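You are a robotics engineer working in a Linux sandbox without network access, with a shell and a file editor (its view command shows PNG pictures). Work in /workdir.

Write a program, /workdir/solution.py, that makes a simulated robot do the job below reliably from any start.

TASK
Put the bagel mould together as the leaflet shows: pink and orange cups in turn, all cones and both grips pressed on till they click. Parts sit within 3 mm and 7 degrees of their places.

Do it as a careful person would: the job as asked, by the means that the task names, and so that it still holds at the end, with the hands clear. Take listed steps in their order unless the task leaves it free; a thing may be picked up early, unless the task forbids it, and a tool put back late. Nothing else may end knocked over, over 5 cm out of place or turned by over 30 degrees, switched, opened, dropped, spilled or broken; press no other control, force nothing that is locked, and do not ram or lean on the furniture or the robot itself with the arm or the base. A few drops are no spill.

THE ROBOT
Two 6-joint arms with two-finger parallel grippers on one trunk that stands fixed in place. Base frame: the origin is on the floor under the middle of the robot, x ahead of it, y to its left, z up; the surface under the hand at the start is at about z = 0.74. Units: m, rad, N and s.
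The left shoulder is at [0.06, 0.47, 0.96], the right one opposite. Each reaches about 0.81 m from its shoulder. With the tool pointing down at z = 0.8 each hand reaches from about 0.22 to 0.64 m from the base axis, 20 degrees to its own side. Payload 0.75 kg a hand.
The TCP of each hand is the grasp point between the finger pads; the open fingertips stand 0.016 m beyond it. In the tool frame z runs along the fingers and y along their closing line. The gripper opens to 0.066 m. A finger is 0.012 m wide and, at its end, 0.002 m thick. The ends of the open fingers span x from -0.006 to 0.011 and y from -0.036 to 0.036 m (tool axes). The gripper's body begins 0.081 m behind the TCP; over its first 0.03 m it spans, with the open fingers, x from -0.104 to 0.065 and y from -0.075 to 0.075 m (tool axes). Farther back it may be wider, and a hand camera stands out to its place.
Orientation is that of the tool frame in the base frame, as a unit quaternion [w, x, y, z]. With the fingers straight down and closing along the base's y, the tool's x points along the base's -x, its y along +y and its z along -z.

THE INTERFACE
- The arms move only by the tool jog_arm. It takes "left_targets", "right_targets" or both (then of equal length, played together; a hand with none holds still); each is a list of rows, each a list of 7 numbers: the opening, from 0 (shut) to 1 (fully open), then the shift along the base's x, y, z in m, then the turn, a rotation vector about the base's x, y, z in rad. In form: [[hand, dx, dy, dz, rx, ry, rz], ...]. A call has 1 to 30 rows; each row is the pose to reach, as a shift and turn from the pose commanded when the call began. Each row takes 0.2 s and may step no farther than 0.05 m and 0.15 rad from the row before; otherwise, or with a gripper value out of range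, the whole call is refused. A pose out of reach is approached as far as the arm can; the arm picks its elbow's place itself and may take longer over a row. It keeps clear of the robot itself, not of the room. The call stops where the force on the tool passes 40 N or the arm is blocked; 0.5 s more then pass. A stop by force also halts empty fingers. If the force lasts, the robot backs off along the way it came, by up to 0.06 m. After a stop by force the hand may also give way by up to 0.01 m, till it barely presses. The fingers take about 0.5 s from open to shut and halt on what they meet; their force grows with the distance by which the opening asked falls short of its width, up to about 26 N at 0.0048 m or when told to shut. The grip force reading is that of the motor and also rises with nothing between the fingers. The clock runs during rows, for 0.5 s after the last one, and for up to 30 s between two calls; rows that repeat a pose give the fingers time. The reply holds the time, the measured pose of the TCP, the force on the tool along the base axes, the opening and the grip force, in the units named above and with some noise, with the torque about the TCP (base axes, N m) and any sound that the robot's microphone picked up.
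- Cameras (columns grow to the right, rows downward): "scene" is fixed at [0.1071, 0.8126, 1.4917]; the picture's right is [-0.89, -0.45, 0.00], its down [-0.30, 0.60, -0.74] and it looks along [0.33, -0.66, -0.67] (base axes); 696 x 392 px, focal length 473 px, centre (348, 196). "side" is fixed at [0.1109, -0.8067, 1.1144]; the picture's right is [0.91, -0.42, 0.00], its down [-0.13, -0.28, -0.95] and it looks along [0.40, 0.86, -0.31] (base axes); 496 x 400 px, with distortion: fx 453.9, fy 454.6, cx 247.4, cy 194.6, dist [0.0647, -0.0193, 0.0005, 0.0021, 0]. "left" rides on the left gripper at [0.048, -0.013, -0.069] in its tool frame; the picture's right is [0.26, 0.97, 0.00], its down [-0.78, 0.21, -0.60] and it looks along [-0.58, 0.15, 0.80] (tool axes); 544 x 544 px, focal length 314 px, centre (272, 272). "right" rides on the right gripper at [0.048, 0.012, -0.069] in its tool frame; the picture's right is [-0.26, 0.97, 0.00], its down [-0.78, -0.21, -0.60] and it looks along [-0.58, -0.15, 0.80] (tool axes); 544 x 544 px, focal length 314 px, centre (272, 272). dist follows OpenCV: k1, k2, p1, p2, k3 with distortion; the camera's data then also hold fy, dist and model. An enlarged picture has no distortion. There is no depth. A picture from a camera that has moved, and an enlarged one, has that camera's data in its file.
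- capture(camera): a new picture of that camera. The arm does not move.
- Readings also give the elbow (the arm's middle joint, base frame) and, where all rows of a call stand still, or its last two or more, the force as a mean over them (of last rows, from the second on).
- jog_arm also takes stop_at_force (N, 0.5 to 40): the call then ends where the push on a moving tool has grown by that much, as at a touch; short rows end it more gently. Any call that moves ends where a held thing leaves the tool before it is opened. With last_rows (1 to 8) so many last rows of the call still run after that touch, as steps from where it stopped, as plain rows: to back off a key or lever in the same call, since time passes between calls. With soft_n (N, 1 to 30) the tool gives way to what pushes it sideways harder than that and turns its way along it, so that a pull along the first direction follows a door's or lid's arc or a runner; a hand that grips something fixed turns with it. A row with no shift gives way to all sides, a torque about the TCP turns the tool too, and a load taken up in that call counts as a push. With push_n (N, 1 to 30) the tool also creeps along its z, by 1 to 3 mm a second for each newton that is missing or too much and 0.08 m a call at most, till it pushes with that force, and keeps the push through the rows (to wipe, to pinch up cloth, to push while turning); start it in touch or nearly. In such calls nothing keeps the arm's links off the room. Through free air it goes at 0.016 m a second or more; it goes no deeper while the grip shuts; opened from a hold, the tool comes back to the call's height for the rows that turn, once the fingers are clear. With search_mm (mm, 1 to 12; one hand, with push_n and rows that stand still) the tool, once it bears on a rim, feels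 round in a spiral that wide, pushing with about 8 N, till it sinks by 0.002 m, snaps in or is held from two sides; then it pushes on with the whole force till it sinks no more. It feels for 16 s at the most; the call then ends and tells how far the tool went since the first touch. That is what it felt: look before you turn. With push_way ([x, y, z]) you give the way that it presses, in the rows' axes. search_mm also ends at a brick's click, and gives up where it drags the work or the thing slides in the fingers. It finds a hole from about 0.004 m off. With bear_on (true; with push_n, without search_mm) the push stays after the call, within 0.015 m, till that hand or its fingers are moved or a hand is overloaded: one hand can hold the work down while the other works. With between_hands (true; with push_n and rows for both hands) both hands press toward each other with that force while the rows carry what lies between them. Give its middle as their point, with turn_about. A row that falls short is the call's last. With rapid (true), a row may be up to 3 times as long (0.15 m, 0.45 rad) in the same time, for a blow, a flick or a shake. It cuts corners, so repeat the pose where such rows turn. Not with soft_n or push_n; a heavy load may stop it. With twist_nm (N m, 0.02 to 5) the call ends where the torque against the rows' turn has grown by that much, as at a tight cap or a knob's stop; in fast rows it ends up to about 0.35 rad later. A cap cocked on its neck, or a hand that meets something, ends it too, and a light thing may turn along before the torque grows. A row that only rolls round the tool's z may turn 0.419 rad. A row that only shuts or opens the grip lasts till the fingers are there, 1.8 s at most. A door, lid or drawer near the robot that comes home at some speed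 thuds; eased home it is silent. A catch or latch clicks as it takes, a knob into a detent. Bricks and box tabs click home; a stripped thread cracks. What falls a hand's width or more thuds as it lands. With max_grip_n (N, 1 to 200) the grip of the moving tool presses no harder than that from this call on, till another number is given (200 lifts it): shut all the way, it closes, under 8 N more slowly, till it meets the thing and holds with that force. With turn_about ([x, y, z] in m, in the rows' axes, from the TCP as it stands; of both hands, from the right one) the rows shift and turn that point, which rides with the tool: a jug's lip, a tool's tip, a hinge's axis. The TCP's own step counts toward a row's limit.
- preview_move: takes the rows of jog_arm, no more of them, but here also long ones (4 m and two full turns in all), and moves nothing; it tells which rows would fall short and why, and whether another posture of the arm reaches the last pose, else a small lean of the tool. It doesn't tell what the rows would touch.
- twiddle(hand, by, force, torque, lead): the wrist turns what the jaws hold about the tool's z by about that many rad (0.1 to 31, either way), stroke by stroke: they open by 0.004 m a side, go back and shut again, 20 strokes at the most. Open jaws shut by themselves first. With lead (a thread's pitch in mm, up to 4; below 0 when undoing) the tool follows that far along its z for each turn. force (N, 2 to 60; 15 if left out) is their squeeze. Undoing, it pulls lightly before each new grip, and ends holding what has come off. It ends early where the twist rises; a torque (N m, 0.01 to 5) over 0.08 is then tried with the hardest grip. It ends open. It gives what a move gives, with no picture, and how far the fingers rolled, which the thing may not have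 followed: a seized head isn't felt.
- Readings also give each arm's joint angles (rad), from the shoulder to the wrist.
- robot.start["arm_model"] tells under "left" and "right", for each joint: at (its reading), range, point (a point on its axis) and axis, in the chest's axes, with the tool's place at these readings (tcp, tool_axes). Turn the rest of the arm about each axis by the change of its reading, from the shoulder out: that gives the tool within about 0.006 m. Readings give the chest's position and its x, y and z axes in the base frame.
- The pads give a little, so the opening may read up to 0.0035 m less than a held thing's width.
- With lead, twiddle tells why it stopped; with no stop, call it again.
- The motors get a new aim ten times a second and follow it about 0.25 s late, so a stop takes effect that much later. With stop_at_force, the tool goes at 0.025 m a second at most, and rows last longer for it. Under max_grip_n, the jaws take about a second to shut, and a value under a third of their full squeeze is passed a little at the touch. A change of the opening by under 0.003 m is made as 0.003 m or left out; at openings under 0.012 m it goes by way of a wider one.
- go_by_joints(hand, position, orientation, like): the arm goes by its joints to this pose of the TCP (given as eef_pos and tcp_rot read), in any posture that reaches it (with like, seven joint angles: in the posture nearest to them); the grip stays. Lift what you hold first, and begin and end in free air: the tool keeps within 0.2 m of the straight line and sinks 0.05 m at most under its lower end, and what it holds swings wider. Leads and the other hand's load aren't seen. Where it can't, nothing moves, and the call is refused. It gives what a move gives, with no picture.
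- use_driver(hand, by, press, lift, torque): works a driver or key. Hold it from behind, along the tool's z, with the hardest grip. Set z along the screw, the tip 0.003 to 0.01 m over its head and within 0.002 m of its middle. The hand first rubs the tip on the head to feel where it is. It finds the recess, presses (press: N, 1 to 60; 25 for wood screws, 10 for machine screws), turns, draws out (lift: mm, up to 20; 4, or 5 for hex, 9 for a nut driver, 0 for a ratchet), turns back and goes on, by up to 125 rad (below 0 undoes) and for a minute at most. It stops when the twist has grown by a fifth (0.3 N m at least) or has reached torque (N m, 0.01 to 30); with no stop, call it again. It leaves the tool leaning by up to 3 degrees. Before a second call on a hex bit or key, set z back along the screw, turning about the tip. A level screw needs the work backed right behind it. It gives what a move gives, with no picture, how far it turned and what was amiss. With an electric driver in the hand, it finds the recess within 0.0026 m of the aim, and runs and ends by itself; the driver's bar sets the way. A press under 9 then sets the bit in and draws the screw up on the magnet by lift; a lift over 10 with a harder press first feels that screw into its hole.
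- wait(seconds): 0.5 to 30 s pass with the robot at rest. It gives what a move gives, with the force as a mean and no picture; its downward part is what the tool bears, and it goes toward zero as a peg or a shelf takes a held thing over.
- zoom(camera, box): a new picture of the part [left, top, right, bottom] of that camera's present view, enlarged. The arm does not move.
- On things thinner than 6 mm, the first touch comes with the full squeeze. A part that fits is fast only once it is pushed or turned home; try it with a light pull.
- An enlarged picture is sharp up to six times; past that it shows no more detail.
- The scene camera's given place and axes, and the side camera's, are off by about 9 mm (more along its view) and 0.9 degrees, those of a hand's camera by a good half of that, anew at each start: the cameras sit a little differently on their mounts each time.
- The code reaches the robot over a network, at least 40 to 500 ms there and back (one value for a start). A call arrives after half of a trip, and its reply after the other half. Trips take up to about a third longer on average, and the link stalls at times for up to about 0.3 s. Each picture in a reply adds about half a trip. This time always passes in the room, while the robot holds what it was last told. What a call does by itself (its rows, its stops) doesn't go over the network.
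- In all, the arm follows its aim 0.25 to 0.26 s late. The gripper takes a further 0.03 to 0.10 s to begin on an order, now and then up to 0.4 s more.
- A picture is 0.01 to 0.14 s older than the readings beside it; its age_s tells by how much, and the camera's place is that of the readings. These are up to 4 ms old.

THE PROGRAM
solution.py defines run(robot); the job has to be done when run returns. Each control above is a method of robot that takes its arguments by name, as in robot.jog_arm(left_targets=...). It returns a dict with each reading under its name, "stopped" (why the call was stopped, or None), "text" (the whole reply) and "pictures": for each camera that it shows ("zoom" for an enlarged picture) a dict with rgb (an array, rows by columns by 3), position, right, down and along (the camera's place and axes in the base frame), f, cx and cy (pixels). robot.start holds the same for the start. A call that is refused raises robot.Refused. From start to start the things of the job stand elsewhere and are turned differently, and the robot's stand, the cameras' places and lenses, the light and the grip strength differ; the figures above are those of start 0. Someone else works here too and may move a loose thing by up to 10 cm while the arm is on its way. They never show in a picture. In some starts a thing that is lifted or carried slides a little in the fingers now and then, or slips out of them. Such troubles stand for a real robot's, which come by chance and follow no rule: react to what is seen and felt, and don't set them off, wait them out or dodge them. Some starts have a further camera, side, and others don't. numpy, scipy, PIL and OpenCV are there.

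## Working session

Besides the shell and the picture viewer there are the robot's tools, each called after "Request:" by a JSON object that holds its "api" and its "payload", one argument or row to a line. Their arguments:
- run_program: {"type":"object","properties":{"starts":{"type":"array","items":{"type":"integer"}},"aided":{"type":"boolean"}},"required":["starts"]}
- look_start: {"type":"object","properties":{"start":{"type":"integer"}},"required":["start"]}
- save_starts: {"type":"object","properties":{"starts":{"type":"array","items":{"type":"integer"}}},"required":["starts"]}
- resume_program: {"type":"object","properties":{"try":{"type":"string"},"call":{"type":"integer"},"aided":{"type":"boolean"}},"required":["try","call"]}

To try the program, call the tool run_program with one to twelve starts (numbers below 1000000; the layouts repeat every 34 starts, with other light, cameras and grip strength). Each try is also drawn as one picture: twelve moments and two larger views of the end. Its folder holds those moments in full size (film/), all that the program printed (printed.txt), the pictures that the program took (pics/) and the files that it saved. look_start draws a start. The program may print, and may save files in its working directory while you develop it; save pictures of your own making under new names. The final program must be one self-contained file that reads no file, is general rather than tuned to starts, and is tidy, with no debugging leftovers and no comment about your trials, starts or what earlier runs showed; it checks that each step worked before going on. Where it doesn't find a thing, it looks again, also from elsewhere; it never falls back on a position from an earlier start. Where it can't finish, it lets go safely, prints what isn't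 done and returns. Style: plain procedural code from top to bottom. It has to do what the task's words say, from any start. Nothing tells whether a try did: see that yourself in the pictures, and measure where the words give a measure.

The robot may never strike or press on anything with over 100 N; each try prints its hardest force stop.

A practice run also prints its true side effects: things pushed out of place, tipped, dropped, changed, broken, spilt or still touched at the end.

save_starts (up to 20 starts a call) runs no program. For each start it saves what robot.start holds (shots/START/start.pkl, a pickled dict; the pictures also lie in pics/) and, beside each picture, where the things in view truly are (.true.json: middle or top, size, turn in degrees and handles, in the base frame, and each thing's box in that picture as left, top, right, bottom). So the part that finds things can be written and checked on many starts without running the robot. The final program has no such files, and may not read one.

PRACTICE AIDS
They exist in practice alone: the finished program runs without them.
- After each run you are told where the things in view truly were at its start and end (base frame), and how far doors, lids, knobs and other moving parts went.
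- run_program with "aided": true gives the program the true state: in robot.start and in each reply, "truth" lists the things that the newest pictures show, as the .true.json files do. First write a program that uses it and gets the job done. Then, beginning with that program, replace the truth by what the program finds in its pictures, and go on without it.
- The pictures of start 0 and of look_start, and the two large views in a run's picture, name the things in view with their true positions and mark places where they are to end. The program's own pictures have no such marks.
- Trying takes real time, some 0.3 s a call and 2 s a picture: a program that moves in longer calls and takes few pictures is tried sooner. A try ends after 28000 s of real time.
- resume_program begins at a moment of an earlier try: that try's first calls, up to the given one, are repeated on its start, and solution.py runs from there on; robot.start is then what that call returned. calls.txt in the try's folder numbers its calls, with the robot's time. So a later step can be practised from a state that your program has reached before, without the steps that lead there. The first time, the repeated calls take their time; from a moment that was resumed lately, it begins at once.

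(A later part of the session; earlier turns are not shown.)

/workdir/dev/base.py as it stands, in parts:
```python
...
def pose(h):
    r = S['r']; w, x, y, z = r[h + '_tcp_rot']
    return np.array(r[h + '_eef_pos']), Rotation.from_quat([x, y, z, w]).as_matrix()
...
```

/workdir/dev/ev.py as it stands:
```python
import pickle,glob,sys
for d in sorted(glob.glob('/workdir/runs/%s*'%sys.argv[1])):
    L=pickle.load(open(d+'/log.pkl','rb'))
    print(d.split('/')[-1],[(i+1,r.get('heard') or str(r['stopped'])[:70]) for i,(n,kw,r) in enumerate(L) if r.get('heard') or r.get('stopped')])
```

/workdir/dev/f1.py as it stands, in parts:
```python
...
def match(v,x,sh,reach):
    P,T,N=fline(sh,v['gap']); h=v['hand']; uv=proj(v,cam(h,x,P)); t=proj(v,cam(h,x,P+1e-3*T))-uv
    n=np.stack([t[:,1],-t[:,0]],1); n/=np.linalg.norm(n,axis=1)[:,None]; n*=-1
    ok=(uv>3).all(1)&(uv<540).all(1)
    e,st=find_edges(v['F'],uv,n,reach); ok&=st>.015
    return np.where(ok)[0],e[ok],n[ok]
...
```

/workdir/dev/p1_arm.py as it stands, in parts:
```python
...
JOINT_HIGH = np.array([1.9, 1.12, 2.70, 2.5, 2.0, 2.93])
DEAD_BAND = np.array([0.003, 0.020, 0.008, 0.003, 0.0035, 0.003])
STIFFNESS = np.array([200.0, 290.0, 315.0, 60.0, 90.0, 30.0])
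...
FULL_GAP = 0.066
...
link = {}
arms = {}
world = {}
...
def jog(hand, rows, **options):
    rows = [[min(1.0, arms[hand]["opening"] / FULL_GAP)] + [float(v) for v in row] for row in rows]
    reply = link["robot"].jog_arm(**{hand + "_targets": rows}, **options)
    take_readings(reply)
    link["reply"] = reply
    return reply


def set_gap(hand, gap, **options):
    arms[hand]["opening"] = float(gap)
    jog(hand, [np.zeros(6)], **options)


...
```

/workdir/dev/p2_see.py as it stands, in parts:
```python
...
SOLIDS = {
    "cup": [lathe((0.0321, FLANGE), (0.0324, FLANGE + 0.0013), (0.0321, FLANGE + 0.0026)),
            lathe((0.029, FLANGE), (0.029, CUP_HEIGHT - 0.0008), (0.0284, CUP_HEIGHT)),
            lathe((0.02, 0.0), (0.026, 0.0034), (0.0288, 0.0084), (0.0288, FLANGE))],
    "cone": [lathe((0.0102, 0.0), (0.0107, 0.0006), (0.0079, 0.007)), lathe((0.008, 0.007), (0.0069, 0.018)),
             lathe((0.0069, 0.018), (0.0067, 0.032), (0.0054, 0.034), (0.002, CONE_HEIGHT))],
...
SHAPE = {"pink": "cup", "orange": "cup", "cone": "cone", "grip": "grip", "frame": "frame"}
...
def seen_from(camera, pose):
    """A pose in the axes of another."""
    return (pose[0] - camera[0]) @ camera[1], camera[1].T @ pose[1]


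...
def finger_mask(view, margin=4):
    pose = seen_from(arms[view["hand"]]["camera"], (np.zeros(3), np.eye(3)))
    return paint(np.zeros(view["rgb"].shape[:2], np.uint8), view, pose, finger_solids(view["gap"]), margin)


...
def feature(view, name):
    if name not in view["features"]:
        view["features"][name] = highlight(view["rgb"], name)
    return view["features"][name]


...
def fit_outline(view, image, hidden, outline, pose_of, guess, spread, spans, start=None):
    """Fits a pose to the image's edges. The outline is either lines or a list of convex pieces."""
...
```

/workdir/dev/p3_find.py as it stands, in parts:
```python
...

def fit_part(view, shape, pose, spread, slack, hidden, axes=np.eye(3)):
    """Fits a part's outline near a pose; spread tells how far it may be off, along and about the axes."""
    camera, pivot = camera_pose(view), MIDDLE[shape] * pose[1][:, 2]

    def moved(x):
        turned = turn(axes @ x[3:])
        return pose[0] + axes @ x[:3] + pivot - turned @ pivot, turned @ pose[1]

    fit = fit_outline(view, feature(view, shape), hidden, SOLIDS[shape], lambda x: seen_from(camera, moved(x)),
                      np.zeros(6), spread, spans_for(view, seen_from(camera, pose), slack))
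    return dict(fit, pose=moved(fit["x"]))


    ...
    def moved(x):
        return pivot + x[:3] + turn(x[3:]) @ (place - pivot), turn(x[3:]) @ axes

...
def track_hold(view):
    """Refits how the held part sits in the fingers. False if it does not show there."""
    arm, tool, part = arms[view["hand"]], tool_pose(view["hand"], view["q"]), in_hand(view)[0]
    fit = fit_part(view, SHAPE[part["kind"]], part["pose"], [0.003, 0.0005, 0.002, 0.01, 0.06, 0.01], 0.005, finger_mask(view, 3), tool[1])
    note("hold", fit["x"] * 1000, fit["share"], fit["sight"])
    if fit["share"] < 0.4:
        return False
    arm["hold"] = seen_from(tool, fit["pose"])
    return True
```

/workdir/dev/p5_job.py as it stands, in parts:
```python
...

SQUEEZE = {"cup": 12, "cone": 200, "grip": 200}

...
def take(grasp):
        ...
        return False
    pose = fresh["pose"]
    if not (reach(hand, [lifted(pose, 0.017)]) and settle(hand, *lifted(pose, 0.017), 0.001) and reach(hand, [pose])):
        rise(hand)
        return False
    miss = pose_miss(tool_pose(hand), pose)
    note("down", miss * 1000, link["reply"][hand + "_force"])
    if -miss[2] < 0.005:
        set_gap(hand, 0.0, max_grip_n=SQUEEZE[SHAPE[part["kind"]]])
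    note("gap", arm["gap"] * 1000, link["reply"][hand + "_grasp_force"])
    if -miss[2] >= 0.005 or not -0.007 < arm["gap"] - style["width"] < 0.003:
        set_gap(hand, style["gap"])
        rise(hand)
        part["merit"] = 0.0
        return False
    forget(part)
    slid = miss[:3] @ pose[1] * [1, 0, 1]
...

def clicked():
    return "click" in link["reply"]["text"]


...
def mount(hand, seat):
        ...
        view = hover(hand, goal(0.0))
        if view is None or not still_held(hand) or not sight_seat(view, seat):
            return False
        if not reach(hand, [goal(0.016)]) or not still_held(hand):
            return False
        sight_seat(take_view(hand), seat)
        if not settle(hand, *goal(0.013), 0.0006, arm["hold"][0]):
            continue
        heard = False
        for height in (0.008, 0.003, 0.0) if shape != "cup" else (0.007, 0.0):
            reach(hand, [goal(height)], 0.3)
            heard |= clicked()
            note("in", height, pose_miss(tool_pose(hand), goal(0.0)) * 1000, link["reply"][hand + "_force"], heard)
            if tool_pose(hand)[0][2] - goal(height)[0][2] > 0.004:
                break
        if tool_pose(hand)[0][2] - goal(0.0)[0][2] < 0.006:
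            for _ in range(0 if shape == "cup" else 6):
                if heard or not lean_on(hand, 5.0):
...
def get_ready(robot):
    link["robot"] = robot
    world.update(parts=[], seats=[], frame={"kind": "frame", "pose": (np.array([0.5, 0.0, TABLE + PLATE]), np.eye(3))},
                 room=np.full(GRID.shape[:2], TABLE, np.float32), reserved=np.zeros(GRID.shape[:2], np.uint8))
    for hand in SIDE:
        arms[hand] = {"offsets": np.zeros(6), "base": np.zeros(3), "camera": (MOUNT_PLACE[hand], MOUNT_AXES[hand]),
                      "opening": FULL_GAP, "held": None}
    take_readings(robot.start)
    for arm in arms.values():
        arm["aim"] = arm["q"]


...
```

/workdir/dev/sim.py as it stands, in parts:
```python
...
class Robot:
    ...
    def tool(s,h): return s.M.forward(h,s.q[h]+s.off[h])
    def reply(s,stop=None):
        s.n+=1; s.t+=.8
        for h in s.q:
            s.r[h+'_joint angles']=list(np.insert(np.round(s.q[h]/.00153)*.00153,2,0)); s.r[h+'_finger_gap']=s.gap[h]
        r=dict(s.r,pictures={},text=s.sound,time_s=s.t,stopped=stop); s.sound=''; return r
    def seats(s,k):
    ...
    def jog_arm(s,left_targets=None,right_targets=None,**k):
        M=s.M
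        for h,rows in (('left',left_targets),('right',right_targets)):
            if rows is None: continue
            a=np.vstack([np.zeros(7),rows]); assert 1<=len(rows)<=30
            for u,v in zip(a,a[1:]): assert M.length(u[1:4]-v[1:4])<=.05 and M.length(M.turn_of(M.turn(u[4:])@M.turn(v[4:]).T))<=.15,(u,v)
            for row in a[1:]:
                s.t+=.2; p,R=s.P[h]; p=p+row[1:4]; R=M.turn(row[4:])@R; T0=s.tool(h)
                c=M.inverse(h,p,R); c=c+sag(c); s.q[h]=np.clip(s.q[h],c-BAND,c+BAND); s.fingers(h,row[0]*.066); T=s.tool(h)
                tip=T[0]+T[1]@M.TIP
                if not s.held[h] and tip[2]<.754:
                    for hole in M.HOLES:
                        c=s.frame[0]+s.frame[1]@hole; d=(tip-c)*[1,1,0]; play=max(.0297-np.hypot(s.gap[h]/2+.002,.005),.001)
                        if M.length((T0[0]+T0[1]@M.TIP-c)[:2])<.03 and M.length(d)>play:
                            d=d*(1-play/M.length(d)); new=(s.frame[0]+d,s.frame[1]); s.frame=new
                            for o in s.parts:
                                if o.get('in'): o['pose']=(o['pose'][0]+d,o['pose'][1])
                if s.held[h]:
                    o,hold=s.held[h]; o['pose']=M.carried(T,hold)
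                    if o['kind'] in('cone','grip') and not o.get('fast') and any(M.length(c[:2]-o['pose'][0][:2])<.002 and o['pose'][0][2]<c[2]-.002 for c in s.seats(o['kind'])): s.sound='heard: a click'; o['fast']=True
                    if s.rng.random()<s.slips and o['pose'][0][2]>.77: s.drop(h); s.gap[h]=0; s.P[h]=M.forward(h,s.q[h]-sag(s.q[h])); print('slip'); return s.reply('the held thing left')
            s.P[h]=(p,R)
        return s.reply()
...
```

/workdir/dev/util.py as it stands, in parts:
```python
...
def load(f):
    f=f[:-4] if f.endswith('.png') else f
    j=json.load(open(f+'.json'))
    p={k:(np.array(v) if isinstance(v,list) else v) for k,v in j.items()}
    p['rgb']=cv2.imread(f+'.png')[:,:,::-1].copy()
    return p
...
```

```bash
cd /workdir/dev; python3 - <<'E'
def sub(f,*pairs):
    s=open(f).read()
    for a,b in zip(pairs[::2],pairs[1::2]):
        assert s.count(a)==1,(f,a,s.count(a)); s=s.replace(a,b)
    open(f,'w').write(s)
sub('p1_arm.py','np.array([0.003, 0.020, 0.008, 0.003, 0.0035, 0.003])','np.array([0.003, 0.020, 0.005, 0.002, 0.003, 0.002])',
'''    link["reply"] = reply
''','''    link["reply"] = reply
    arms[hand]["sounds"] += " " + (reply.get("heard") or "")
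''')
sub('p3_find.py','''def fit_part(view, shape, pose, spread, slack, hidden, axes=np.eye(3)):''','''def fit_part(view, shape, pose, spread, slack, hidden, axes=np.eye(3), squash=0.0):''',
'''    fit = fit_outline(view, feature(view, shape), hidden, SOLIDS[shape], lambda x: seen_from(camera, moved(x)),''',
'''    across = axes[:, 1] @ pose[1]
    pieces = [piece - squash * np.outer(piece @ across, across) for piece in SOLIDS[shape]]
    fit = fit_outline(view, feature(view, shape), hidden, pieces, lambda x: seen_from(camera, moved(x)),''',
'''    fit = fit_part(view, SHAPE[part["kind"]], part["pose"], [0.003, 0.0005, 0.002, 0.01, 0.06, 0.01], 0.005, finger_mask(view, 3), tool[1])
''','''    squash = max(0.0, 1 - (view["gap"] + 0.0007) / arm["grasp"]["style"]["width"]) * (part["kind"] != "cone")
    fit = fit_part(view, SHAPE[part["kind"]], part["pose"], [0.003, 0.0005, 0.002, 0.01, 0.02, 0.01], 0.005, finger_mask(view, 3), tool[1], squash)
''')
sub('p5_job.py','''SQUEEZE = {"cup": 12, "cone": 200, "grip": 200}''','''SHUT = {"cup": 0.053, "cone": 0.0, "grip": 0.0}''',
'set_gap(hand, 0.0, max_grip_n=SQUEEZE[SHAPE[part["kind"]]])','set_gap(hand, SHUT[SHAPE[part["kind"]]])',
'''def clicked():
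    return "click" in link["reply"]["text"]''','''def clicked(hand):
    return any(word in arms[hand]["sounds"] for word in ("snap", "click"))''',
'''        heard = False
''','''        heard, arm["sounds"] = False, ""
''',
'"opening": FULL_GAP, "held": None}','"opening": FULL_GAP, "held": None, "sounds": ""}')
s=open('p5_job.py').read().replace('clicked()','clicked(hand)'); open('p5_job.py','w').write(s)
s=open('sim.py').read().replace("text=s.sound,","text='',heard=s.sound,").replace("heard: a click","snap"); open('sim.py','w').write(s)
open('util.py','a').write('''
def sub(f,*pairs):
    s=open(f).read()
    for a,b in zip(pairs[::2],pairs[1::2]):
        assert s.count(a)==1,(f,a,s.count(a)); s=s.replace(a,b)
    open(f,'w').write(s)
''')
E
cat > subset.py <<'E'
def chosen_seats():
    s = world['seats']; cups = [s[1], s[2], s[5]]
    return cups + [c for c in s[6:12] if any(c['cup'] is u for u in cups)] + s[12:]
E
./build.sh 1500 p1_arm.py p2_see.py p3_find.py p4_plan.py p5_job.py notes.py subset.py; timeout 300 python3 sim.py 12
```

```text
Not done: ['pink', 'orange', 'orange', 'cone', 'cone', 'cone']
real 20 in calls 4 calls 286 cpu 21
12 calls 286 sim 486 in 6 fast 5 of 14
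```

Request:
{"api": "run_program", "payload": {
  "starts": [12,6,27,18,30]
}}

```text
start 12: the program ran to its end; ended at 516 s after 322 calls; force stops 0; side effects: mould cone4 is still touched; picture: runs/010_start12/film.png
truly, at the start (base frame, m): mould frame middle [0.476, 0.068, 0.753], turned 93.0 degrees; pink ring cup middle [0.375, 0.291, 0.754], turned -27.0 degrees; orange ring cup middle [0.609, 0.305, 0.754], turned 12.0 degrees; pink ring cup middle [0.416, 0.433, 0.754], turned -143.0 degrees; orange ring cup middle [0.483, 0.294, 0.754], turned 175.0 degrees; pink ring cup middle [0.715, 0.456, 0.754], turned -161.0 degrees; orange ring cup middle [0.617, 0.405, 0.754], turned 115.0 degrees; centre cone middle [0.306, -0.29, 0.748], turned 39.0 degrees; centre cone middle [0.451, -0.138, 0.748], turned -165.0 degrees; centre cone middle [0.458, -0.256, 0.748], turned 29.0 degrees; centre cone middle [0.474, -0.385, 0.748], turned 116.0 degrees; centre cone middle [0.392, -0.268, 0.748], turned -48.0 degrees; centre cone middle [0.543, -0.238, 0.748], turned -120.0 degrees; end grip middle [0.323, 0.046, 0.748], turned -117.0 degrees; end grip middle [0.336, -0.354, 0.748], turned -115.0 degrees
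truly, at the end (base frame, m): mould frame middle [0.477, 0.069, 0.753], turned 93.0 degrees; pink ring cup middle [0.439, -0.018, 0.757], turned -105.0 degrees; orange ring cup middle [0.609, 0.305, 0.754], turned 12.0 degrees; pink ring cup middle [0.43, 0.15, 0.757], turned 161.0 degrees; orange ring cup middle [0.435, 0.068, 0.757], turned 141.0 degrees; pink ring cup middle [0.715, 0.456, 0.754], turned -161.0 degrees; orange ring cup middle [0.617, 0.405, 0.754], turned 115.0 degrees; centre cone middle [0.43, 0.15, 0.765], turned -19.0 degrees; centre cone middle [0.545, -0.151, 0.748], turned -100.0 degrees; centre cone middle [0.458, -0.256, 0.748], turned 29.0 degrees; centre cone middle [0.474, -0.385, 0.748], turned 116.0 degrees; centre cone middle [0.115, 0.007, 0.148], turned 170.0 degrees; centre cone middle [0.439, -0.018, 0.765], turned 93.0 degrees; end grip middle [0.469, 0.217, 0.765], turned -87.0 degrees; end grip middle [0.485, -0.078, 0.765], turned 93.0 degrees
Not done: ['pink', 'orange', 'orange', 'cone', 'cone', 'cone', 'cone']
real 558 in calls 535 calls 322 cpu 20

start 6: the program ran to its end; ended at 515 s after 329 calls; force stops 0; side effects: none; picture: runs/010_start6/film.png
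truly, at the start (base frame, m): mould frame middle [0.495, -0.069, 0.753], turned -90.0 degrees; pink ring cup middle [0.323, 0.176, 0.754], turned -25.0 degrees; orange ring cup middle [0.531, 0.184, 0.754], turned 179.0 degrees; pink ring cup middle [0.435, 0.156, 0.754], turned -15.0 degrees; orange ring cup middle [0.324, 0.046, 0.754], turned -158.0 degrees; pink ring cup middle [0.681, 0.268, 0.754], turned 92.0 degrees; orange ring cup middle [0.338, 0.347, 0.754], turned -52.0 degrees; centre cone middle [0.484, -0.494, 0.748], turned -153.0 degrees; centre cone middle [0.63, -0.482, 0.748], turned -97.0 degrees; centre cone middle [0.409, -0.314, 0.748], turned 18.0 degrees; centre cone middle [0.563, -0.279, 0.748], turned -2.0 degrees; centre cone middle [0.297, -0.1, 0.748], turned -3.0 degrees; centre cone middle [0.326, -0.285, 0.748], turned -107.0 degrees; end grip middle [0.35, -0.172, 0.748], turned -78.0 degrees; end grip middle [0.481, -0.412, 0.748], turned 100.0 degrees
truly, at the end (base frame, m): mould frame middle [0.496, -0.069, 0.753], turned -90.0 degrees; pink ring cup middle [0.454, 0.016, 0.757], turned 63.0 degrees; orange ring cup middle [0.531, 0.184, 0.754], turned 179.0 degrees; pink ring cup middle [0.438, 0.155, 0.754], turned -15.0 degrees; orange ring cup middle [0.454, -0.068, 0.757], turned 169.0 degrees; pink ring cup middle [0.327, -0.04, 0.754], turned 67.0 degrees; orange ring cup middle [0.338, 0.347, 0.754], turned -52.0 degrees; centre cone middle [0.484, -0.494, 0.748], turned -153.0 degrees; centre cone middle [0.63, -0.482, 0.748], turned -97.0 degrees; centre cone middle [0.454, -0.068, 0.765], turned 147.0 degrees; centre cone middle [0.563, -0.279, 0.748], turned -2.0 degrees; centre cone middle [0.297, -0.1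, 0.748], turned -3.0 degrees; centre cone middle [0.454, 0.016, 0.765], turned -67.0 degrees; end grip middle [0.496, -0.217, 0.765], turned -90.0 degrees; end grip middle [0.496, 0.079, 0.765], turned -90.0 degrees
Not done: ['pink', 'pink', 'orange', 'orange', 'cone', 'cone', 'cone', 'cone']
real 525 in calls 501 calls 329 cpu 21

start 27: the program ran to its end; ended at 581 s after 358 calls; force stops 0; side effects: none; picture: runs/010_start27/film.png
truly, at the start (base frame, m): mould frame middle [0.521, -0.057, 0.753], turned -92.0 degrees; pink ring cup middle [0.334, 0.052, 0.754], turned 77.0 degrees; orange ring cup middle [0.553, 0.399, 0.754], turned 163.0 degrees; pink ring cup middle [0.483, 0.285, 0.754], turned -103.0 degrees; orange ring cup middle [0.558, 0.167, 0.754], turned -112.0 degrees; pink ring cup middle [0.405, 0.418, 0.754], turned 137.0 degrees; orange ring cup middle [0.347, 0.2, 0.754], turned -24.0 degrees; centre cone middle [0.272, -0.249, 0.748], turned 76.0 degrees; centre cone middle [0.372, -0.484, 0.748], turned 160.0 degrees; centre cone middle [0.491, -0.31, 0.748], turned -90.0 degrees; centre cone middle [0.335, -0.196, 0.748], turned -132.0 degrees; centre cone middle [0.381, -0.018, 0.748], turned 22.0 degrees; centre cone middle [0.356, -0.256, 0.748], turned 153.0 degrees; end grip middle [0.372, -0.411, 0.748], turned -128.0 degrees; end grip middle [0.455, -0.426, 0.748], turned 153.0 degrees
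truly, at the end (base frame, m): mould frame middle [0.522, -0.059, 0.753], turned -92.0 degrees; pink ring cup middle [0.477, -0.142, 0.757], turned 30.0 degrees; orange ring cup middle [0.553, 0.399, 0.754], turned 163.0 degrees; pink ring cup middle [0.483, 0.285, 0.754], turned -103.0 degrees; orange ring cup middle [0.558, 0.167, 0.754], turned -112.0 degrees; pink ring cup middle [0.482, 0.027, 0.757], turned -7.0 degrees; orange ring cup middle [0.479, -0.057, 0.757], turned 43.0 degrees; centre cone middle [0.477, -0.142, 0.765], turned -66.0 degrees; centre cone middle [0.372, -0.484, 0.748], turned 160.0 degrees; centre cone middle [0.479, -0.057, 0.765], turned 139.0 degrees; centre cone middle [0.335, -0.196, 0.748], turned -132.0 degrees; centre cone middle [0.381, -0.018, 0.748], turned 22.0 degrees; centre cone middle [0.482, 0.027, 0.765], turned -38.0 degrees; end grip middle [0.527, 0.089, 0.765], turned 89.0 degrees; end grip middle [0.516, -0.207, 0.765], turned -93.0 degrees
Not done: ['pink', 'orange', 'orange', 'cone', 'cone', 'cone']
real 606 in calls 584 calls 358 cpu 21

start 18: the program ran to its end; ended at 661 s after 352 calls; force stops 0; side effects: none; picture: runs/010_start18/film.png
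truly, at the start (base frame, m): mould frame middle [0.501, -0.012, 0.753], turned 118.0 degrees; pink ring cup middle [0.414, 0.242, 0.754], turned -93.0 degrees; orange ring cup middle [0.467, 0.412, 0.754], turned -87.0 degrees; pink ring cup middle [0.705, 0.26, 0.754], turned -4.0 degrees; orange ring cup middle [0.521, 0.239, 0.754], turned 78.0 degrees; pink ring cup middle [0.681, 0.364, 0.754], turned -76.0 degrees; orange ring cup middle [0.375, 0.347, 0.754], turned -125.0 degrees; centre cone middle [0.705, -0.16, 0.748], turned -139.0 degrees; centre cone middle [0.354, -0.509, 0.748], turned -54.0 degrees; centre cone middle [0.348, -0.298, 0.748], turned 59.0 degrees; centre cone middle [0.578, -0.42, 0.748], turned -140.0 degrees; centre cone middle [0.328, -0.24, 0.748], turned -60.0 degrees; centre cone middle [0.481, -0.247, 0.748], turned 160.0 degrees; end grip middle [0.441, -0.31, 0.748], turned -125.0 degrees; end grip middle [0.447, -0.393, 0.748], turned -35.0 degrees
truly, at the end (base frame, m): mould frame middle [0.501, -0.012, 0.753], turned 118.0 degrees; pink ring cup middle [0.416, 0.239, 0.754], turned -92.0 degrees; orange ring cup middle [0.467, 0.412, 0.754], turned -87.0 degrees; pink ring cup middle [0.347, -0.035, 0.754], turned -13.0 degrees; orange ring cup middle [0.464, -0.031, 0.757], turned 22.0 degrees; pink ring cup middle [0.425, 0.042, 0.757], turned -106.0 degrees; orange ring cup middle [0.375, 0.347, 0.754], turned -125.0 degrees; centre cone middle [0.705, -0.16, 0.748], turned -139.0 degrees; centre cone middle [0.354, -0.509, 0.748], turned -54.0 degrees; centre cone middle [0.348, -0.298, 0.748], turned 59.0 degrees; centre cone middle [0.578, -0.42, 0.748], turned -140.0 degrees; centre cone middle [0.425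, 0.042, 0.765], turned -29.0 degrees; centre cone middle [0.464, -0.031, 0.765], turned -12.0 degrees; end grip middle [0.571, -0.143, 0.765], turned 118.0 degrees; end grip middle [0.343, -0.02, 0.777], turned -90.0 degrees
Not done: ['pink', 'pink', 'orange', 'orange', 'cone', 'cone', 'cone', 'cone', 'grip']
real 607 in calls 585 calls 352 cpu 22

start 30: the program ran to its end; ended at 667 s after 366 calls; force stops 0; side effects: none; picture: runs/010_start30/film.png
truly, at the start (base frame, m): mould frame middle [0.461, 0.005, 0.753], turned 156.0 degrees; pink ring cup middle [0.302, 0.21, 0.754], turned -15.0 degrees; orange ring cup middle [0.707, 0.288, 0.754], turned -38.0 degrees; pink ring cup middle [0.417, 0.375, 0.754], turned -170.0 degrees; orange ring cup middle [0.434, 0.222, 0.754], turned -46.0 degrees; pink ring cup middle [0.61, 0.322, 0.754], turned -101.0 degrees; orange ring cup middle [0.299, 0.309, 0.754], turned -143.0 degrees; centre cone middle [0.304, -0.19, 0.748], turned -180.0 degrees; centre cone middle [0.312, -0.408, 0.748], turned -32.0 degrees; centre cone middle [0.413, -0.23, 0.748], turned -94.0 degrees; centre cone middle [0.529, -0.182, 0.748], turned 135.0 degrees; centre cone middle [0.34, -0.272, 0.748], turned -77.0 degrees; centre cone middle [0.63, -0.29, 0.748], turned 69.0 degrees; end grip middle [0.408, -0.295, 0.748], turned -117.0 degrees; end grip middle [0.737, -0.317, 0.748], turned -88.0 degrees
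truly, at the end (base frame, m): mould frame middle [0.461, 0.006, 0.753], turned 156.0 degrees; pink ring cup middle [0.479, 0.044, 0.757], turned 83.0 degrees; orange ring cup middle [0.707, 0.288, 0.754], turned -38.0 degrees; pink ring cup middle [0.417, 0.375, 0.754], turned -170.0 degrees; orange ring cup middle [0.401, 0.079, 0.757], turned -51.0 degrees; pink ring cup middle [0.368, 0.001, 0.757], turned -174.0 degrees; orange ring cup middle [0.299, 0.309, 0.754], turned -143.0 degrees; centre cone middle [0.304, -0.19, 0.748], turned -180.0 degrees; centre cone middle [0.312, -0.408, 0.748], turned -32.0 degrees; centre cone middle [0.413, -0.23, 0.748], turned -94.0 degrees; centre cone middle [0.479, 0.044, 0.765], turned 21.0 degrees; centre cone middle [0.34, -0.272, 0.748], turned -77.0 degrees; centre cone middle [0.63, -0.29, 0.748], turned 69.0 degrees; end grip middle [0.597, -0.054, 0.765], turned 156.0 degrees; end grip middle [0.737, -0.317, 0.748], turned -88.0 degrees
Not done: ['pink', 'orange', 'orange', 'cone', 'cone', 'cone', 'cone', 'cone', 'grip']
real 555 in calls 525 calls 366 cpu 32
```

```bash
cd /workdir/dev; python3 ev.py 010; awk '/PLAN cone/{g=1} g' ../runs/010_start12/notes.txt | grep -v settle | cut -c1-105 | awk '/PLAN grip/{g++} g<1'
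```

```text
010_start12 [(174, 'snap'), (191, 'thud'), (235, 'snap'), (276, 'snap'), (314, 'snap')]
010_start18 [(52, 'stopped in row 1 (left hand): the held thing left the tool; the comman'), (73, 'stopped in row 1 (left hand): the held thing left the tool; the comman'), (88, 'stopped in row 1 (right hand): the held thing left the tool; the comma'), (107, 'stopped in row 1 (left hand): the held thing left the tool; the comman'), (131, 'stopped in row 1 (left hand): the held thing left the tool; the comman'), (132, 'stopped in row 2 (left hand): the held thing left the tool; the comman'), (153, 'stopped in row 1 (left hand): the held thing left the tool; the comman'), (217, 'snap'), (262, 'snap'), (291, 'snap')]
010_start27 [(102, 'stopped in row 2 (left hand): the held thing left the tool; the comman'), (169, 'snap'), (221, 'snap'), (273, 'snap'), (301, 'snap'), (349, 'snap')]
010_start30 [(98, 'stopped in row 1 (left hand): the held thing left the tool; the comman'), (171, 'snap'), (262, 'snap')]
010_start6 [(50, 'stopped in row 1 (left hand): the held thing left the tool; the comman'), (69, 'stopped in row 1 (left hand): the held thing left the tool; the comman'), (87, 'stopped in row 1 (left hand): the held thing left the tool; the comman'), (104, 'stopped in row 1 (right hand): the held thing left the tool; the comma'), (113, 'stopped in row 1 (right hand): the held thing left the tool; the comma'), (164, 'snap'), (218, 'snap'), (277, 'snap'), (320, 'snap')]
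132/223s PLAN cone right [451.7 -135.1] 0.70 13.50 1.78 to [320.0 -40.0 0.0]
137/239s not seen
137/239s PLAN cone right [541.1 -232.8] 0.60 13.50 1.82 to [360.0 -120.0 0.0]
141/253s seen [1.8 -3.6 0.1] 0.81
145/259s down [1.7 1.2 0.1 2.6 -7.9 -1.1] [-2.9 -0.5 2.0]
146/260s gap 12.60 28.10
148/262s hold [0.8 0.6 1.6 -0.1 4.5 0.4] 0.86 0.75
150/266s hold [-0.0 0.0 0.1 0.3 3.9 -0.5] 0.86 0.75
151/268s put [-0.5 -1.2 -0.6 0.3 4.7 1.0] [-2.0 -5.2 2.6]
154/272s PLAN cone right [358.6 -115.3] 0.25 13.50 0.07 to [438.2 -16.8]
156/275s seen [-1.2 2.5 0.5] 0.89
160/281s down [1.1 0.2 1.1 0.6 -1.1 -1.8] [0.9 1.3 2.0]
161/282s gap 12.80 27.60
164/286s hold [-0.2 0.1 -0.5 -1.3 4.6 -0.3] 0.82 0.53
164/286s frame [0.7 -0.1 -0.1 -1.2 -1.4 -0.4] 0.80 48.22
164/286s cup [0.2 -1.0 0.2 -0.1 0.1 -0.0] 0.98 0.67
166/288s hold [-0.2 0.1 0.7 3.3 -5.2 0.8] 0.95 0.51
166/288s frame [-0.1 -0.2 -0.9 -2.4 -0.3 1.9] 0.84 42.96
166/288s cup [0.1 0.2 0.4 0.1 0.1 0.0] 0.96 0.64
170/293s in 0.01 [0.7 -0.8 -5.7 2.4 -4.2 -5.1] [2.0 1.6 0.5] False
171/294s in 0.00 [-0.6 -0.6 -3.7 -1.7 5.7 2.0] [-0.5 -0.2 2.9] False
172/296s in 0.00 [-0.5 -0.4 -3.1 -1.6 5.8 2.4] [1.1 1.0 6.9] False
173/297s press [-0.3 0.2 -2.7 1.0 -0.1 -6.7] [-3.6 -3.6 6.3] False
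174/298s press [-0.2 -0.0 -1.4 -0.7 -0.6 -5.2] [-1.7 -1.9 10.5] True
180/303s PLAN cone right [388.1 -262.5] 0.60 13.50 2.43 to [280.0 20.0 0.0]
182/307s seen [0.8 -2.8 -0.1] 0.77
184/310s down [-0.1 0.1 0.3 -3.3 -0.5 -0.1] [-4.0 -1.1 2.3]
185/312s gap 12.90 28.20
187/313s hold [-1.4 0.4 -0.0 1.1 0.4 -2.2] 0.82 0.69
189/318s hold [-0.1 0.1 -0.3 0.5 2.2 -0.9] 0.78 0.68
190/319s put [1.7 0.3 -45.6 1.8 -10.5 -0.5] [0.2 -3.8 2.4]
193/323s PLAN cone left [273.9 19.7] 0.25 13.50 0.10 to [435.0 66.4]
196/332s not seen
196/332s PLAN cone right [249.8 56.8] -0.85 13.50 2.88 to [280.0 20.0 0.0]
200/344s not seen
200/344s PLAN cone right [304.8 -288.6] 0.70 13.50 1.13 to [300.0 -20.0 0.0]
203/352s seen [-2.1 -1.4 0.1] 0.83
206/357s down [0.5 0.3 -1.5 0.0 -5.3 1.5] [-2.7 -1.6 2.6]
207/358s gap 12.90 27.50
209/360s hold [1.9 0.3 -0.2 1.6 4.0 -2.1] 0.84 0.73
211/365s hold [0.8 0.0 1.4 -0.3 2.2 0.4] 0.55 0.74
212/367s put [1.6 -2.8 0.1 -5.9 -1.3 -7.7] [-3.5 -4.3 2.4]
215/371s PLAN cone left [300.2 -18.8] 0.25 13.50 0.09 to [431.2 149.9]
219/382s seen [2.0 -1.2 0.4] 0.75
224/388s down [0.7 0.4 0.1 2.6 -0.2 -0.8] [1.0 -1.1 2.1]
225/390s gap 12.60 27.90
228/394s hold [0.4 -0.2 -0.4 -0.5 4.0 -0.1] 0.82 0.55
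228/394s frame [-0.5 0.1 -1.1 0.3 -0.0 -0.7] 1.00 60.74
228/394s cup [-0.4 -0.8 0.6 0.1 0.1 -0.0] 0.98 0.67
230/396s hold [0.1 0.0 -0.3 0.3 -0.3 0.1] 0.98 0.54
230/396s frame [0.2 -0.1 -1.5 -0.1 0.0 -0.0] 0.98 60.85
230/396s cup [0.0 -0.1 0.0 0.2 0.3 -0.0] 0.97 0.68
232/398s in 0.01 [0.1 -0.4 -8.0 0.4 0.4 1.5] [-3.5 3.0 1.9] False
233/399s in 0.00 [-0.5 0.5 -2.8 0.5 -1.8 1.4] [-6.0 4.8 3.5] False
234/400s in 0.00 [-1.0 -0.2 -2.2 1.7 -1.3 -0.7] [1.1 1.5 14.7] False
235/402s press [-0.6 -0.7 -1.4 2.1 0.7 -2.1] [-4.3 2.5 11.8] True
```

```bash
cd /workdir/runs; for s in 6 18 30; do echo == $s; grep -vE "settle|calibration|fingers|press" 010_start$s/notes.txt | awk '/PLAN (pink|orange)/{g=1} /PLAN (cone|grip)/{g=0} g'| grep -E "PLAN|seen|chang|lost|survey|gap|put" | cut -c1-90; done
```

```text
== 6
43/111s PLAN pink left [319.8 176.0] 0.25 58.00 0.12 to [446.7 12.9]
47/126s seen [-2.9 -1.0 -0.1] 0.73
50/131s gap 52.80 0.10
64/147s PLAN pink left [427.8 154.9] 0.25 58.00 0.12 to [320.0 -40.0 0.0]
66/150s seen [1.4 -0.2 0.1] 0.85
69/154s gap 53.10 0.10
74/161s put [-0.0 1.5 0.7 6.0 1.8 3.3] [1.1 -2.2 1.1]
77/165s PLAN pink right [320.0 -41.6] 0.25 58.00 0.09 to [445.0 -153.7]
80/173s not seen
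80/173s PLAN pink left [678.7 264.7] 0.45 58.00 0.35 to [320.0 -40.0 0.0]
84/186s seen [-2.5 -0.1 0.0] 0.89
87/191s gap 51.80 1.90
92/199s put [-0.2 -0.4 -4.5 -5.3 2.0 2.2] [-1.9 3.0 1.7]
95/203s PLAN pink right [320.3 -39.6] 0.25 58.00 0.09 to [445.0 -153.7]
99/215s seen [-0.3 0.2 -4.5] 0.87
104/222s gap 50.60 3.80
106/225s PLAN orange right [320.0 45.0] 0.25 58.00 0.06 to [445.9 -70.1]
108/228s seen [-1.8 1.7 -0.6] 0.88
113/235s gap 53.80 0.90
== 18
44/116s PLAN pink left [410.0 242.7] 0.25 58.00 0.15 to [340.0 -40.0 0.0]
48/132s seen [-0.1 -2.1 -1.1] 0.87
52/139s gap 53.40 0.00
57/148s put [-0.4 1.4 -2.2 6.1 -3.2 6.1] [-0.2 -0.9 1.6]
60/152s PLAN pink right [340.3 -41.6] 0.25 58.00 0.11 to [499.6 -106.6]
64/163s not seen
64/163s PLAN pink left [701.9 257.2] 0.62 58.00 0.50 to [340.0 -40.0 0.0]
68/176s seen [-1.0 1.1 -1.4] 0.88
72/182s gap 53.00 1.70
78/192s put [-1.2 0.7 -24.9 2.6 6.0 -1.1] [-0.3 -0.5 0.3]
81/196s PLAN pink right [341.3 -40.8] 0.25 58.00 0.11 to [499.6 -106.6]
85/207s seen [0.5 1.2 -25.4] 0.88
88/212s gap 53.00 0.50
95/223s put [-1.1 0.0 -6.4 -1.6 5.6 -3.2] [0.4 0.5 1.1]
98/227s PLAN pink right [561.2 -300.0] 0.45 58.00 0.10 to [420.8 40.9]
100/229s not seen
100/229s PLAN pink left [675.9 362.2] 0.45 58.00 0.20 to [420.8 40.9]
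104/241s seen [1.7 0.6 -1.8] 0.89
107/246s gap 51.30 3.60
124/267s PLAN orange left [517.5 235.3] 0.45 58.00 0.11 to [459.0 -32.9]
126/270s seen [-0.4 2.4 -0.0] 0.89
131/278s gap 54.10 0.00
139/292s put [1.1 -0.1 1.9 -2.7 -7.7 2.8] [-1.8 1.6 1.4]
142/296s PLAN orange left [518.8 280.2] 0.45 58.00 0.10 to [459.0 -32.9]
144/298s not seen
144/298s PLAN orange left [520.9 239.7] 0.45 58.00 0.10 to [459.0 -32.9]
146/300s seen [0.2 -0.2 -0.1] 0.89
153/310s gap 52.80 0.20
== 30
44/110s PLAN pink left [304.9 209.7] 0.25 58.00 0.12 to [479.1 42.6]
47/123s seen [-1.3 -0.8 0.7] 0.88
51/128s gap 54.00 2.60
68/147s PLAN pink left [610.1 321.8] 0.25 58.00 0.03 to [368.3 1.9]
70/150s seen [1.4 -0.3 -0.8] 0.87
74/156s gap 53.60 2.00
90/173s PLAN orange left [434.5 220.0] 0.25 58.00 0.04 to [402.7 76.6]
92/176s seen [1.4 1.5 -0.1] 0.89
97/183s gap 52.90 1.00
105/192s put [-0.4 0.7 -1.0 1.8 2.7 3.1] [0.2 0.0 1.6]
108/195s PLAN orange left [480.4 199.3] 0.25 58.00 0.02 to [402.7 76.6]
110/197s not seen
110/197s PLAN orange left [446.0 216.7] 0.25 58.00 0.02 to [402.7 76.6]
112/198s seen [-0.5 -0.2 -0.0] 0.89
116/204s gap 53.60 1.20
```

```bash
cd /workdir/runs; python3 - <<'E'
import pickle,numpy as np
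np.set_printoptions(precision=3,suppress=True,linewidth=200)
L=pickle.load(open('010_start12/log.pkl','rb'))
for i in (187,189): print(np.array(L[i][1]['right_targets'])[-4:]); print('\n'.join(l for l in L[i][2]['text'].split('\n') if not l.startswith(('left','chest'))))
import re,glob,collections
C=collections.Counter()
for d in glob.glob('0[01][09]_*'):
    for n,kw,r in pickle.load(open(d+'/log.pkl','rb')):
        for l in r['text'].split('\n'):
            if not re.match(r'(left|right)[_ ](eef|tcp|force|wrist|finger|grasp|joint|elbow|mean)|chest|time_s',l): C[re.sub(r'[-\d.]+','#',l)[:260]]+=1
for k,v in C.most_common(20): print(v,k)
E
for s in 30 18; do echo == $s; grep -vE "settle|calibration|fingers" 010_start$s/notes.txt | awk '/PLAN (cone|grip)/{g=1} g'| grep -E "PLAN|seen|chang|lost|survey|gap|put| in 0.00.*True|press.*True" | cut -c1-90; done
```

```text
[[ 0.    -0.118  0.299  0.037 -0.53  -1.255  0.65 ]
 [ 0.    -0.139  0.317  0.025 -0.507 -1.329  0.69 ]
 [ 0.    -0.138  0.315  0.016 -0.512 -1.326  0.692]
 [ 0.    -0.138  0.315  0.016 -0.512 -1.326  0.692]]
time_s: 318.2
right_eef_pos: [0.2669, 0.0309, 0.8272]
right_tcp_rot: [0.412, -0.008, 0.911, 0.024]
right_force: [-0.2, -4.8, 2.9]
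right_wrist_torque: [-0.06, 0.06, -0.07]
right_finger_gap: 0.0129
right_grasp_force: 28.2
right_joint angles: [1.456, 0.766, 0.0, 1.431, -1.021, 1.049, 2.028]
right_elbow: [0.0889, -0.2211, 1.1348]
right joints allow a turn about the tool's z of: [0.524, 0.0]
[[ 0.     0.001  0.002 -0.025  0.005 -0.006  0.002]
 [ 0.     0.001  0.003 -0.037  0.007 -0.008  0.004]
 [ 0.     0.001  0.003 -0.046  0.007 -0.007  0.005]
 [ 0.     0.001  0.003 -0.046  0.007 -0.007  0.005]]
time_s: 319.3
right_eef_pos: [0.2669, 0.0312, 0.8272]
right_tcp_rot: [0.413, -0.008, 0.91, 0.025]
right_force: [0.2, -3.8, 2.4]
right_wrist_torque: [-0.03, 0.11, -0.05]
right_finger_gap: 0.0129
right_grasp_force: 28.5
right_joint angles: [1.456, 0.768, 0.0, 1.429, -1.023, 1.049, 2.028]
right_elbow: [0.0889, -0.2211, 1.1348]
right hand out of reach, approached as far as the arm can: row 1 (row 1: the arm would meet the robot's body; short by 0.011 m and 0.0 rad)
right joints allow a turn about the tool's z of: [0.524, 0.0]
772 taken
158 stops so far: #
54 right hand out of reach, approached as far as the arm can: row # (row #: the arm would meet the robot's body; short by # m and # rad)
25 heard: snap
11 stopped in row # (left hand): the held thing left the tool; the commanded pose is now the measured one
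5 heard: pop
3 stopped in row # (right hand): the held thing left the tool; the commanded pose is now the measured one
2 left hand out of reach, approached as far as the arm can: row # (row #: the arm would meet the robot's body; short by # m and # rad)
1 stopped in row # (left hand): the arm was blocked; the commanded pose is now the measured one
1 heard: thud
1 stopped in row # (right hand): the arm was blocked; the commanded pose is now the measured one
== 30
133/222s PLAN cone right [528.8 -186.6] 0.70 13.50 1.11 to [300.0 120.0 0.0]
137/232s seen [1.3 1.7 0.3] 0.83
142/238s gap 13.00 24.00
147/246s put [-0.4 0.8 -1.6 1.2 -3.2 2.2] [-2.7 -7.4 6.0]
150/250s PLAN cone left [300.9 116.7] 0.25 13.50 0.13 to [478.8 42.6]
154/260s seen [0.1 -2.1 0.3] 0.63
159/266s gap 12.60 23.90
171/281s press [-1.6 0.9 -1.8 5.4 11.3 2.8] [0.3 -0.1 13.6] True
177/286s PLAN cone right [306.9 -187.5] 0.70 13.50 1.11 to [300.0 120.0 0.0]
181/298s seen [-1.3 -3.4 0.1] 0.79
187/304s PLAN cone right [305.6 -190.9] 0.70 13.50 1.12 to [280.0 80.0 0.0]
189/306s seen [-0.1 0.3 0.4] 0.57
195/313s PLAN cone right [305.5 -190.6] 0.70 13.50 1.12 to [280.0 80.0 0.0]
197/315s seen [-0.5 0.3 -0.1] 0.61
203/321s PLAN cone right [305.0 -190.3] 0.70 13.50 1.13 to [280.0 80.0 0.0]
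205/323s seen [-0.0 -0.2 -0.0] 0.76
211/329s PLAN cone right [304.9 -190.5] 0.70 13.50 1.09 to [300.0 -120.0 0.0]
213/331s seen [-0.0 0.3 -0.0] 0.77
219/338s PLAN cone right [304.9 -190.2] 0.70 13.50 1.09 to [300.0 -120.0 0.0]
221/340s seen [-0.2 0.1 -0.0] 0.77
227/346s PLAN cone right [304.7 -190.1] 0.70 13.50 1.09 to [300.0 -120.0 0.0]
229/348s seen [-0.0 0.0 0.1] 0.79
235/355s PLAN cone right [304.7 -190.1] 0.70 13.50 1.09 to [300.0 -120.0 0.0]
237/357s seen [0.3 -0.3 -0.1] 0.78
243/363s PLAN grip right [407.8 -295.6] 0.62 20.00 1.83 to [596.2 -56.6]
246/372s seen [-2.1 0.3 0.1] 0.90
249/376s gap 18.70 23.40
262/393s press [-1.7 -0.0 -2.6 -4.0 2.1 1.7] [3.2 3.0 19.3] True
268/398s survey
291/461s survey
315/527s survey
339/592s survey
== 18
178/341s PLAN cone right [479.6 -250.0] 0.60 13.50 1.46 to [360.0 -80.0 0.0]
183/358s seen [-2.8 0.7 -0.7] 0.77
189/366s gap 12.70 33.20
194/376s put [-1.3 -0.2 -0.6 -1.4 0.3 -3.5] [-4.0 -2.9 1.5]
197/380s PLAN cone right [364.9 -81.8] 0.25 13.50 0.08 to [459.8 -33.2]
199/383s seen [2.9 -2.0 0.4] 0.89
202/388s gap 12.50 32.10
217/408s press [-1.0 -0.1 -2.3 0.7 4.6 -2.8] [-0.1 -0.2 16.4] True
223/414s PLAN cone right [323.1 -238.1] 0.70 13.50 1.17 to [340.0 100.0 0.0]
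226/425s seen [-0.9 -0.5 0.1] 0.82
231/433s gap 12.90 32.80
237/445s put [-2.1 -3.0 -3.2 -9.0 6.2 -0.2] [-2.2 -2.9 1.1]
240/449s PLAN cone left [342.9 100.9] 0.25 13.50 0.09 to [420.4 40.6]
243/458s seen [-2.0 -0.6 0.5] 0.90
247/464s gap 12.50 33.30
262/484s press [-0.2 0.2 -1.8 -0.4 -0.3 3.3] [-1.8 0.9 16.2] True
268/490s PLAN grip right [436.0 -311.6] -0.30 20.00 1.39 to [565.5 -143.2]
272/501s seen [-1.8 1.3 -0.8] 0.90
277/508s gap 18.20 33.30
291/529s press [-0.9 -0.4 -1.8 -2.3 6.8 5.1] [2.5 2.2 11.6] True
297/535s PLAN grip right [441.4 -393.8] 0.25 20.00 1.20 to [340.0 -20.0 0.0]
299/539s seen [-0.4 0.7 -1.5] 0.89
304/546s gap 18.20 33.10
309/555s put [-2.3 -5.6 -18.9 -20.1 8.4 5.8] [-5.8 -10.8 21.2]
312/558s PLAN grip left [342.5 -14.1] 0.25 20.00 1.12 to [428.9 116.9]
316/570s seen [-14.7 -3.7 -17.1] 0.47
321/578s gap 41.40 0.10
323/580s PLAN grip left [327.8 -17.8] 0.25 20.00 1.02 to [428.9 116.9]
325/582s not seen
325/582s survey
```

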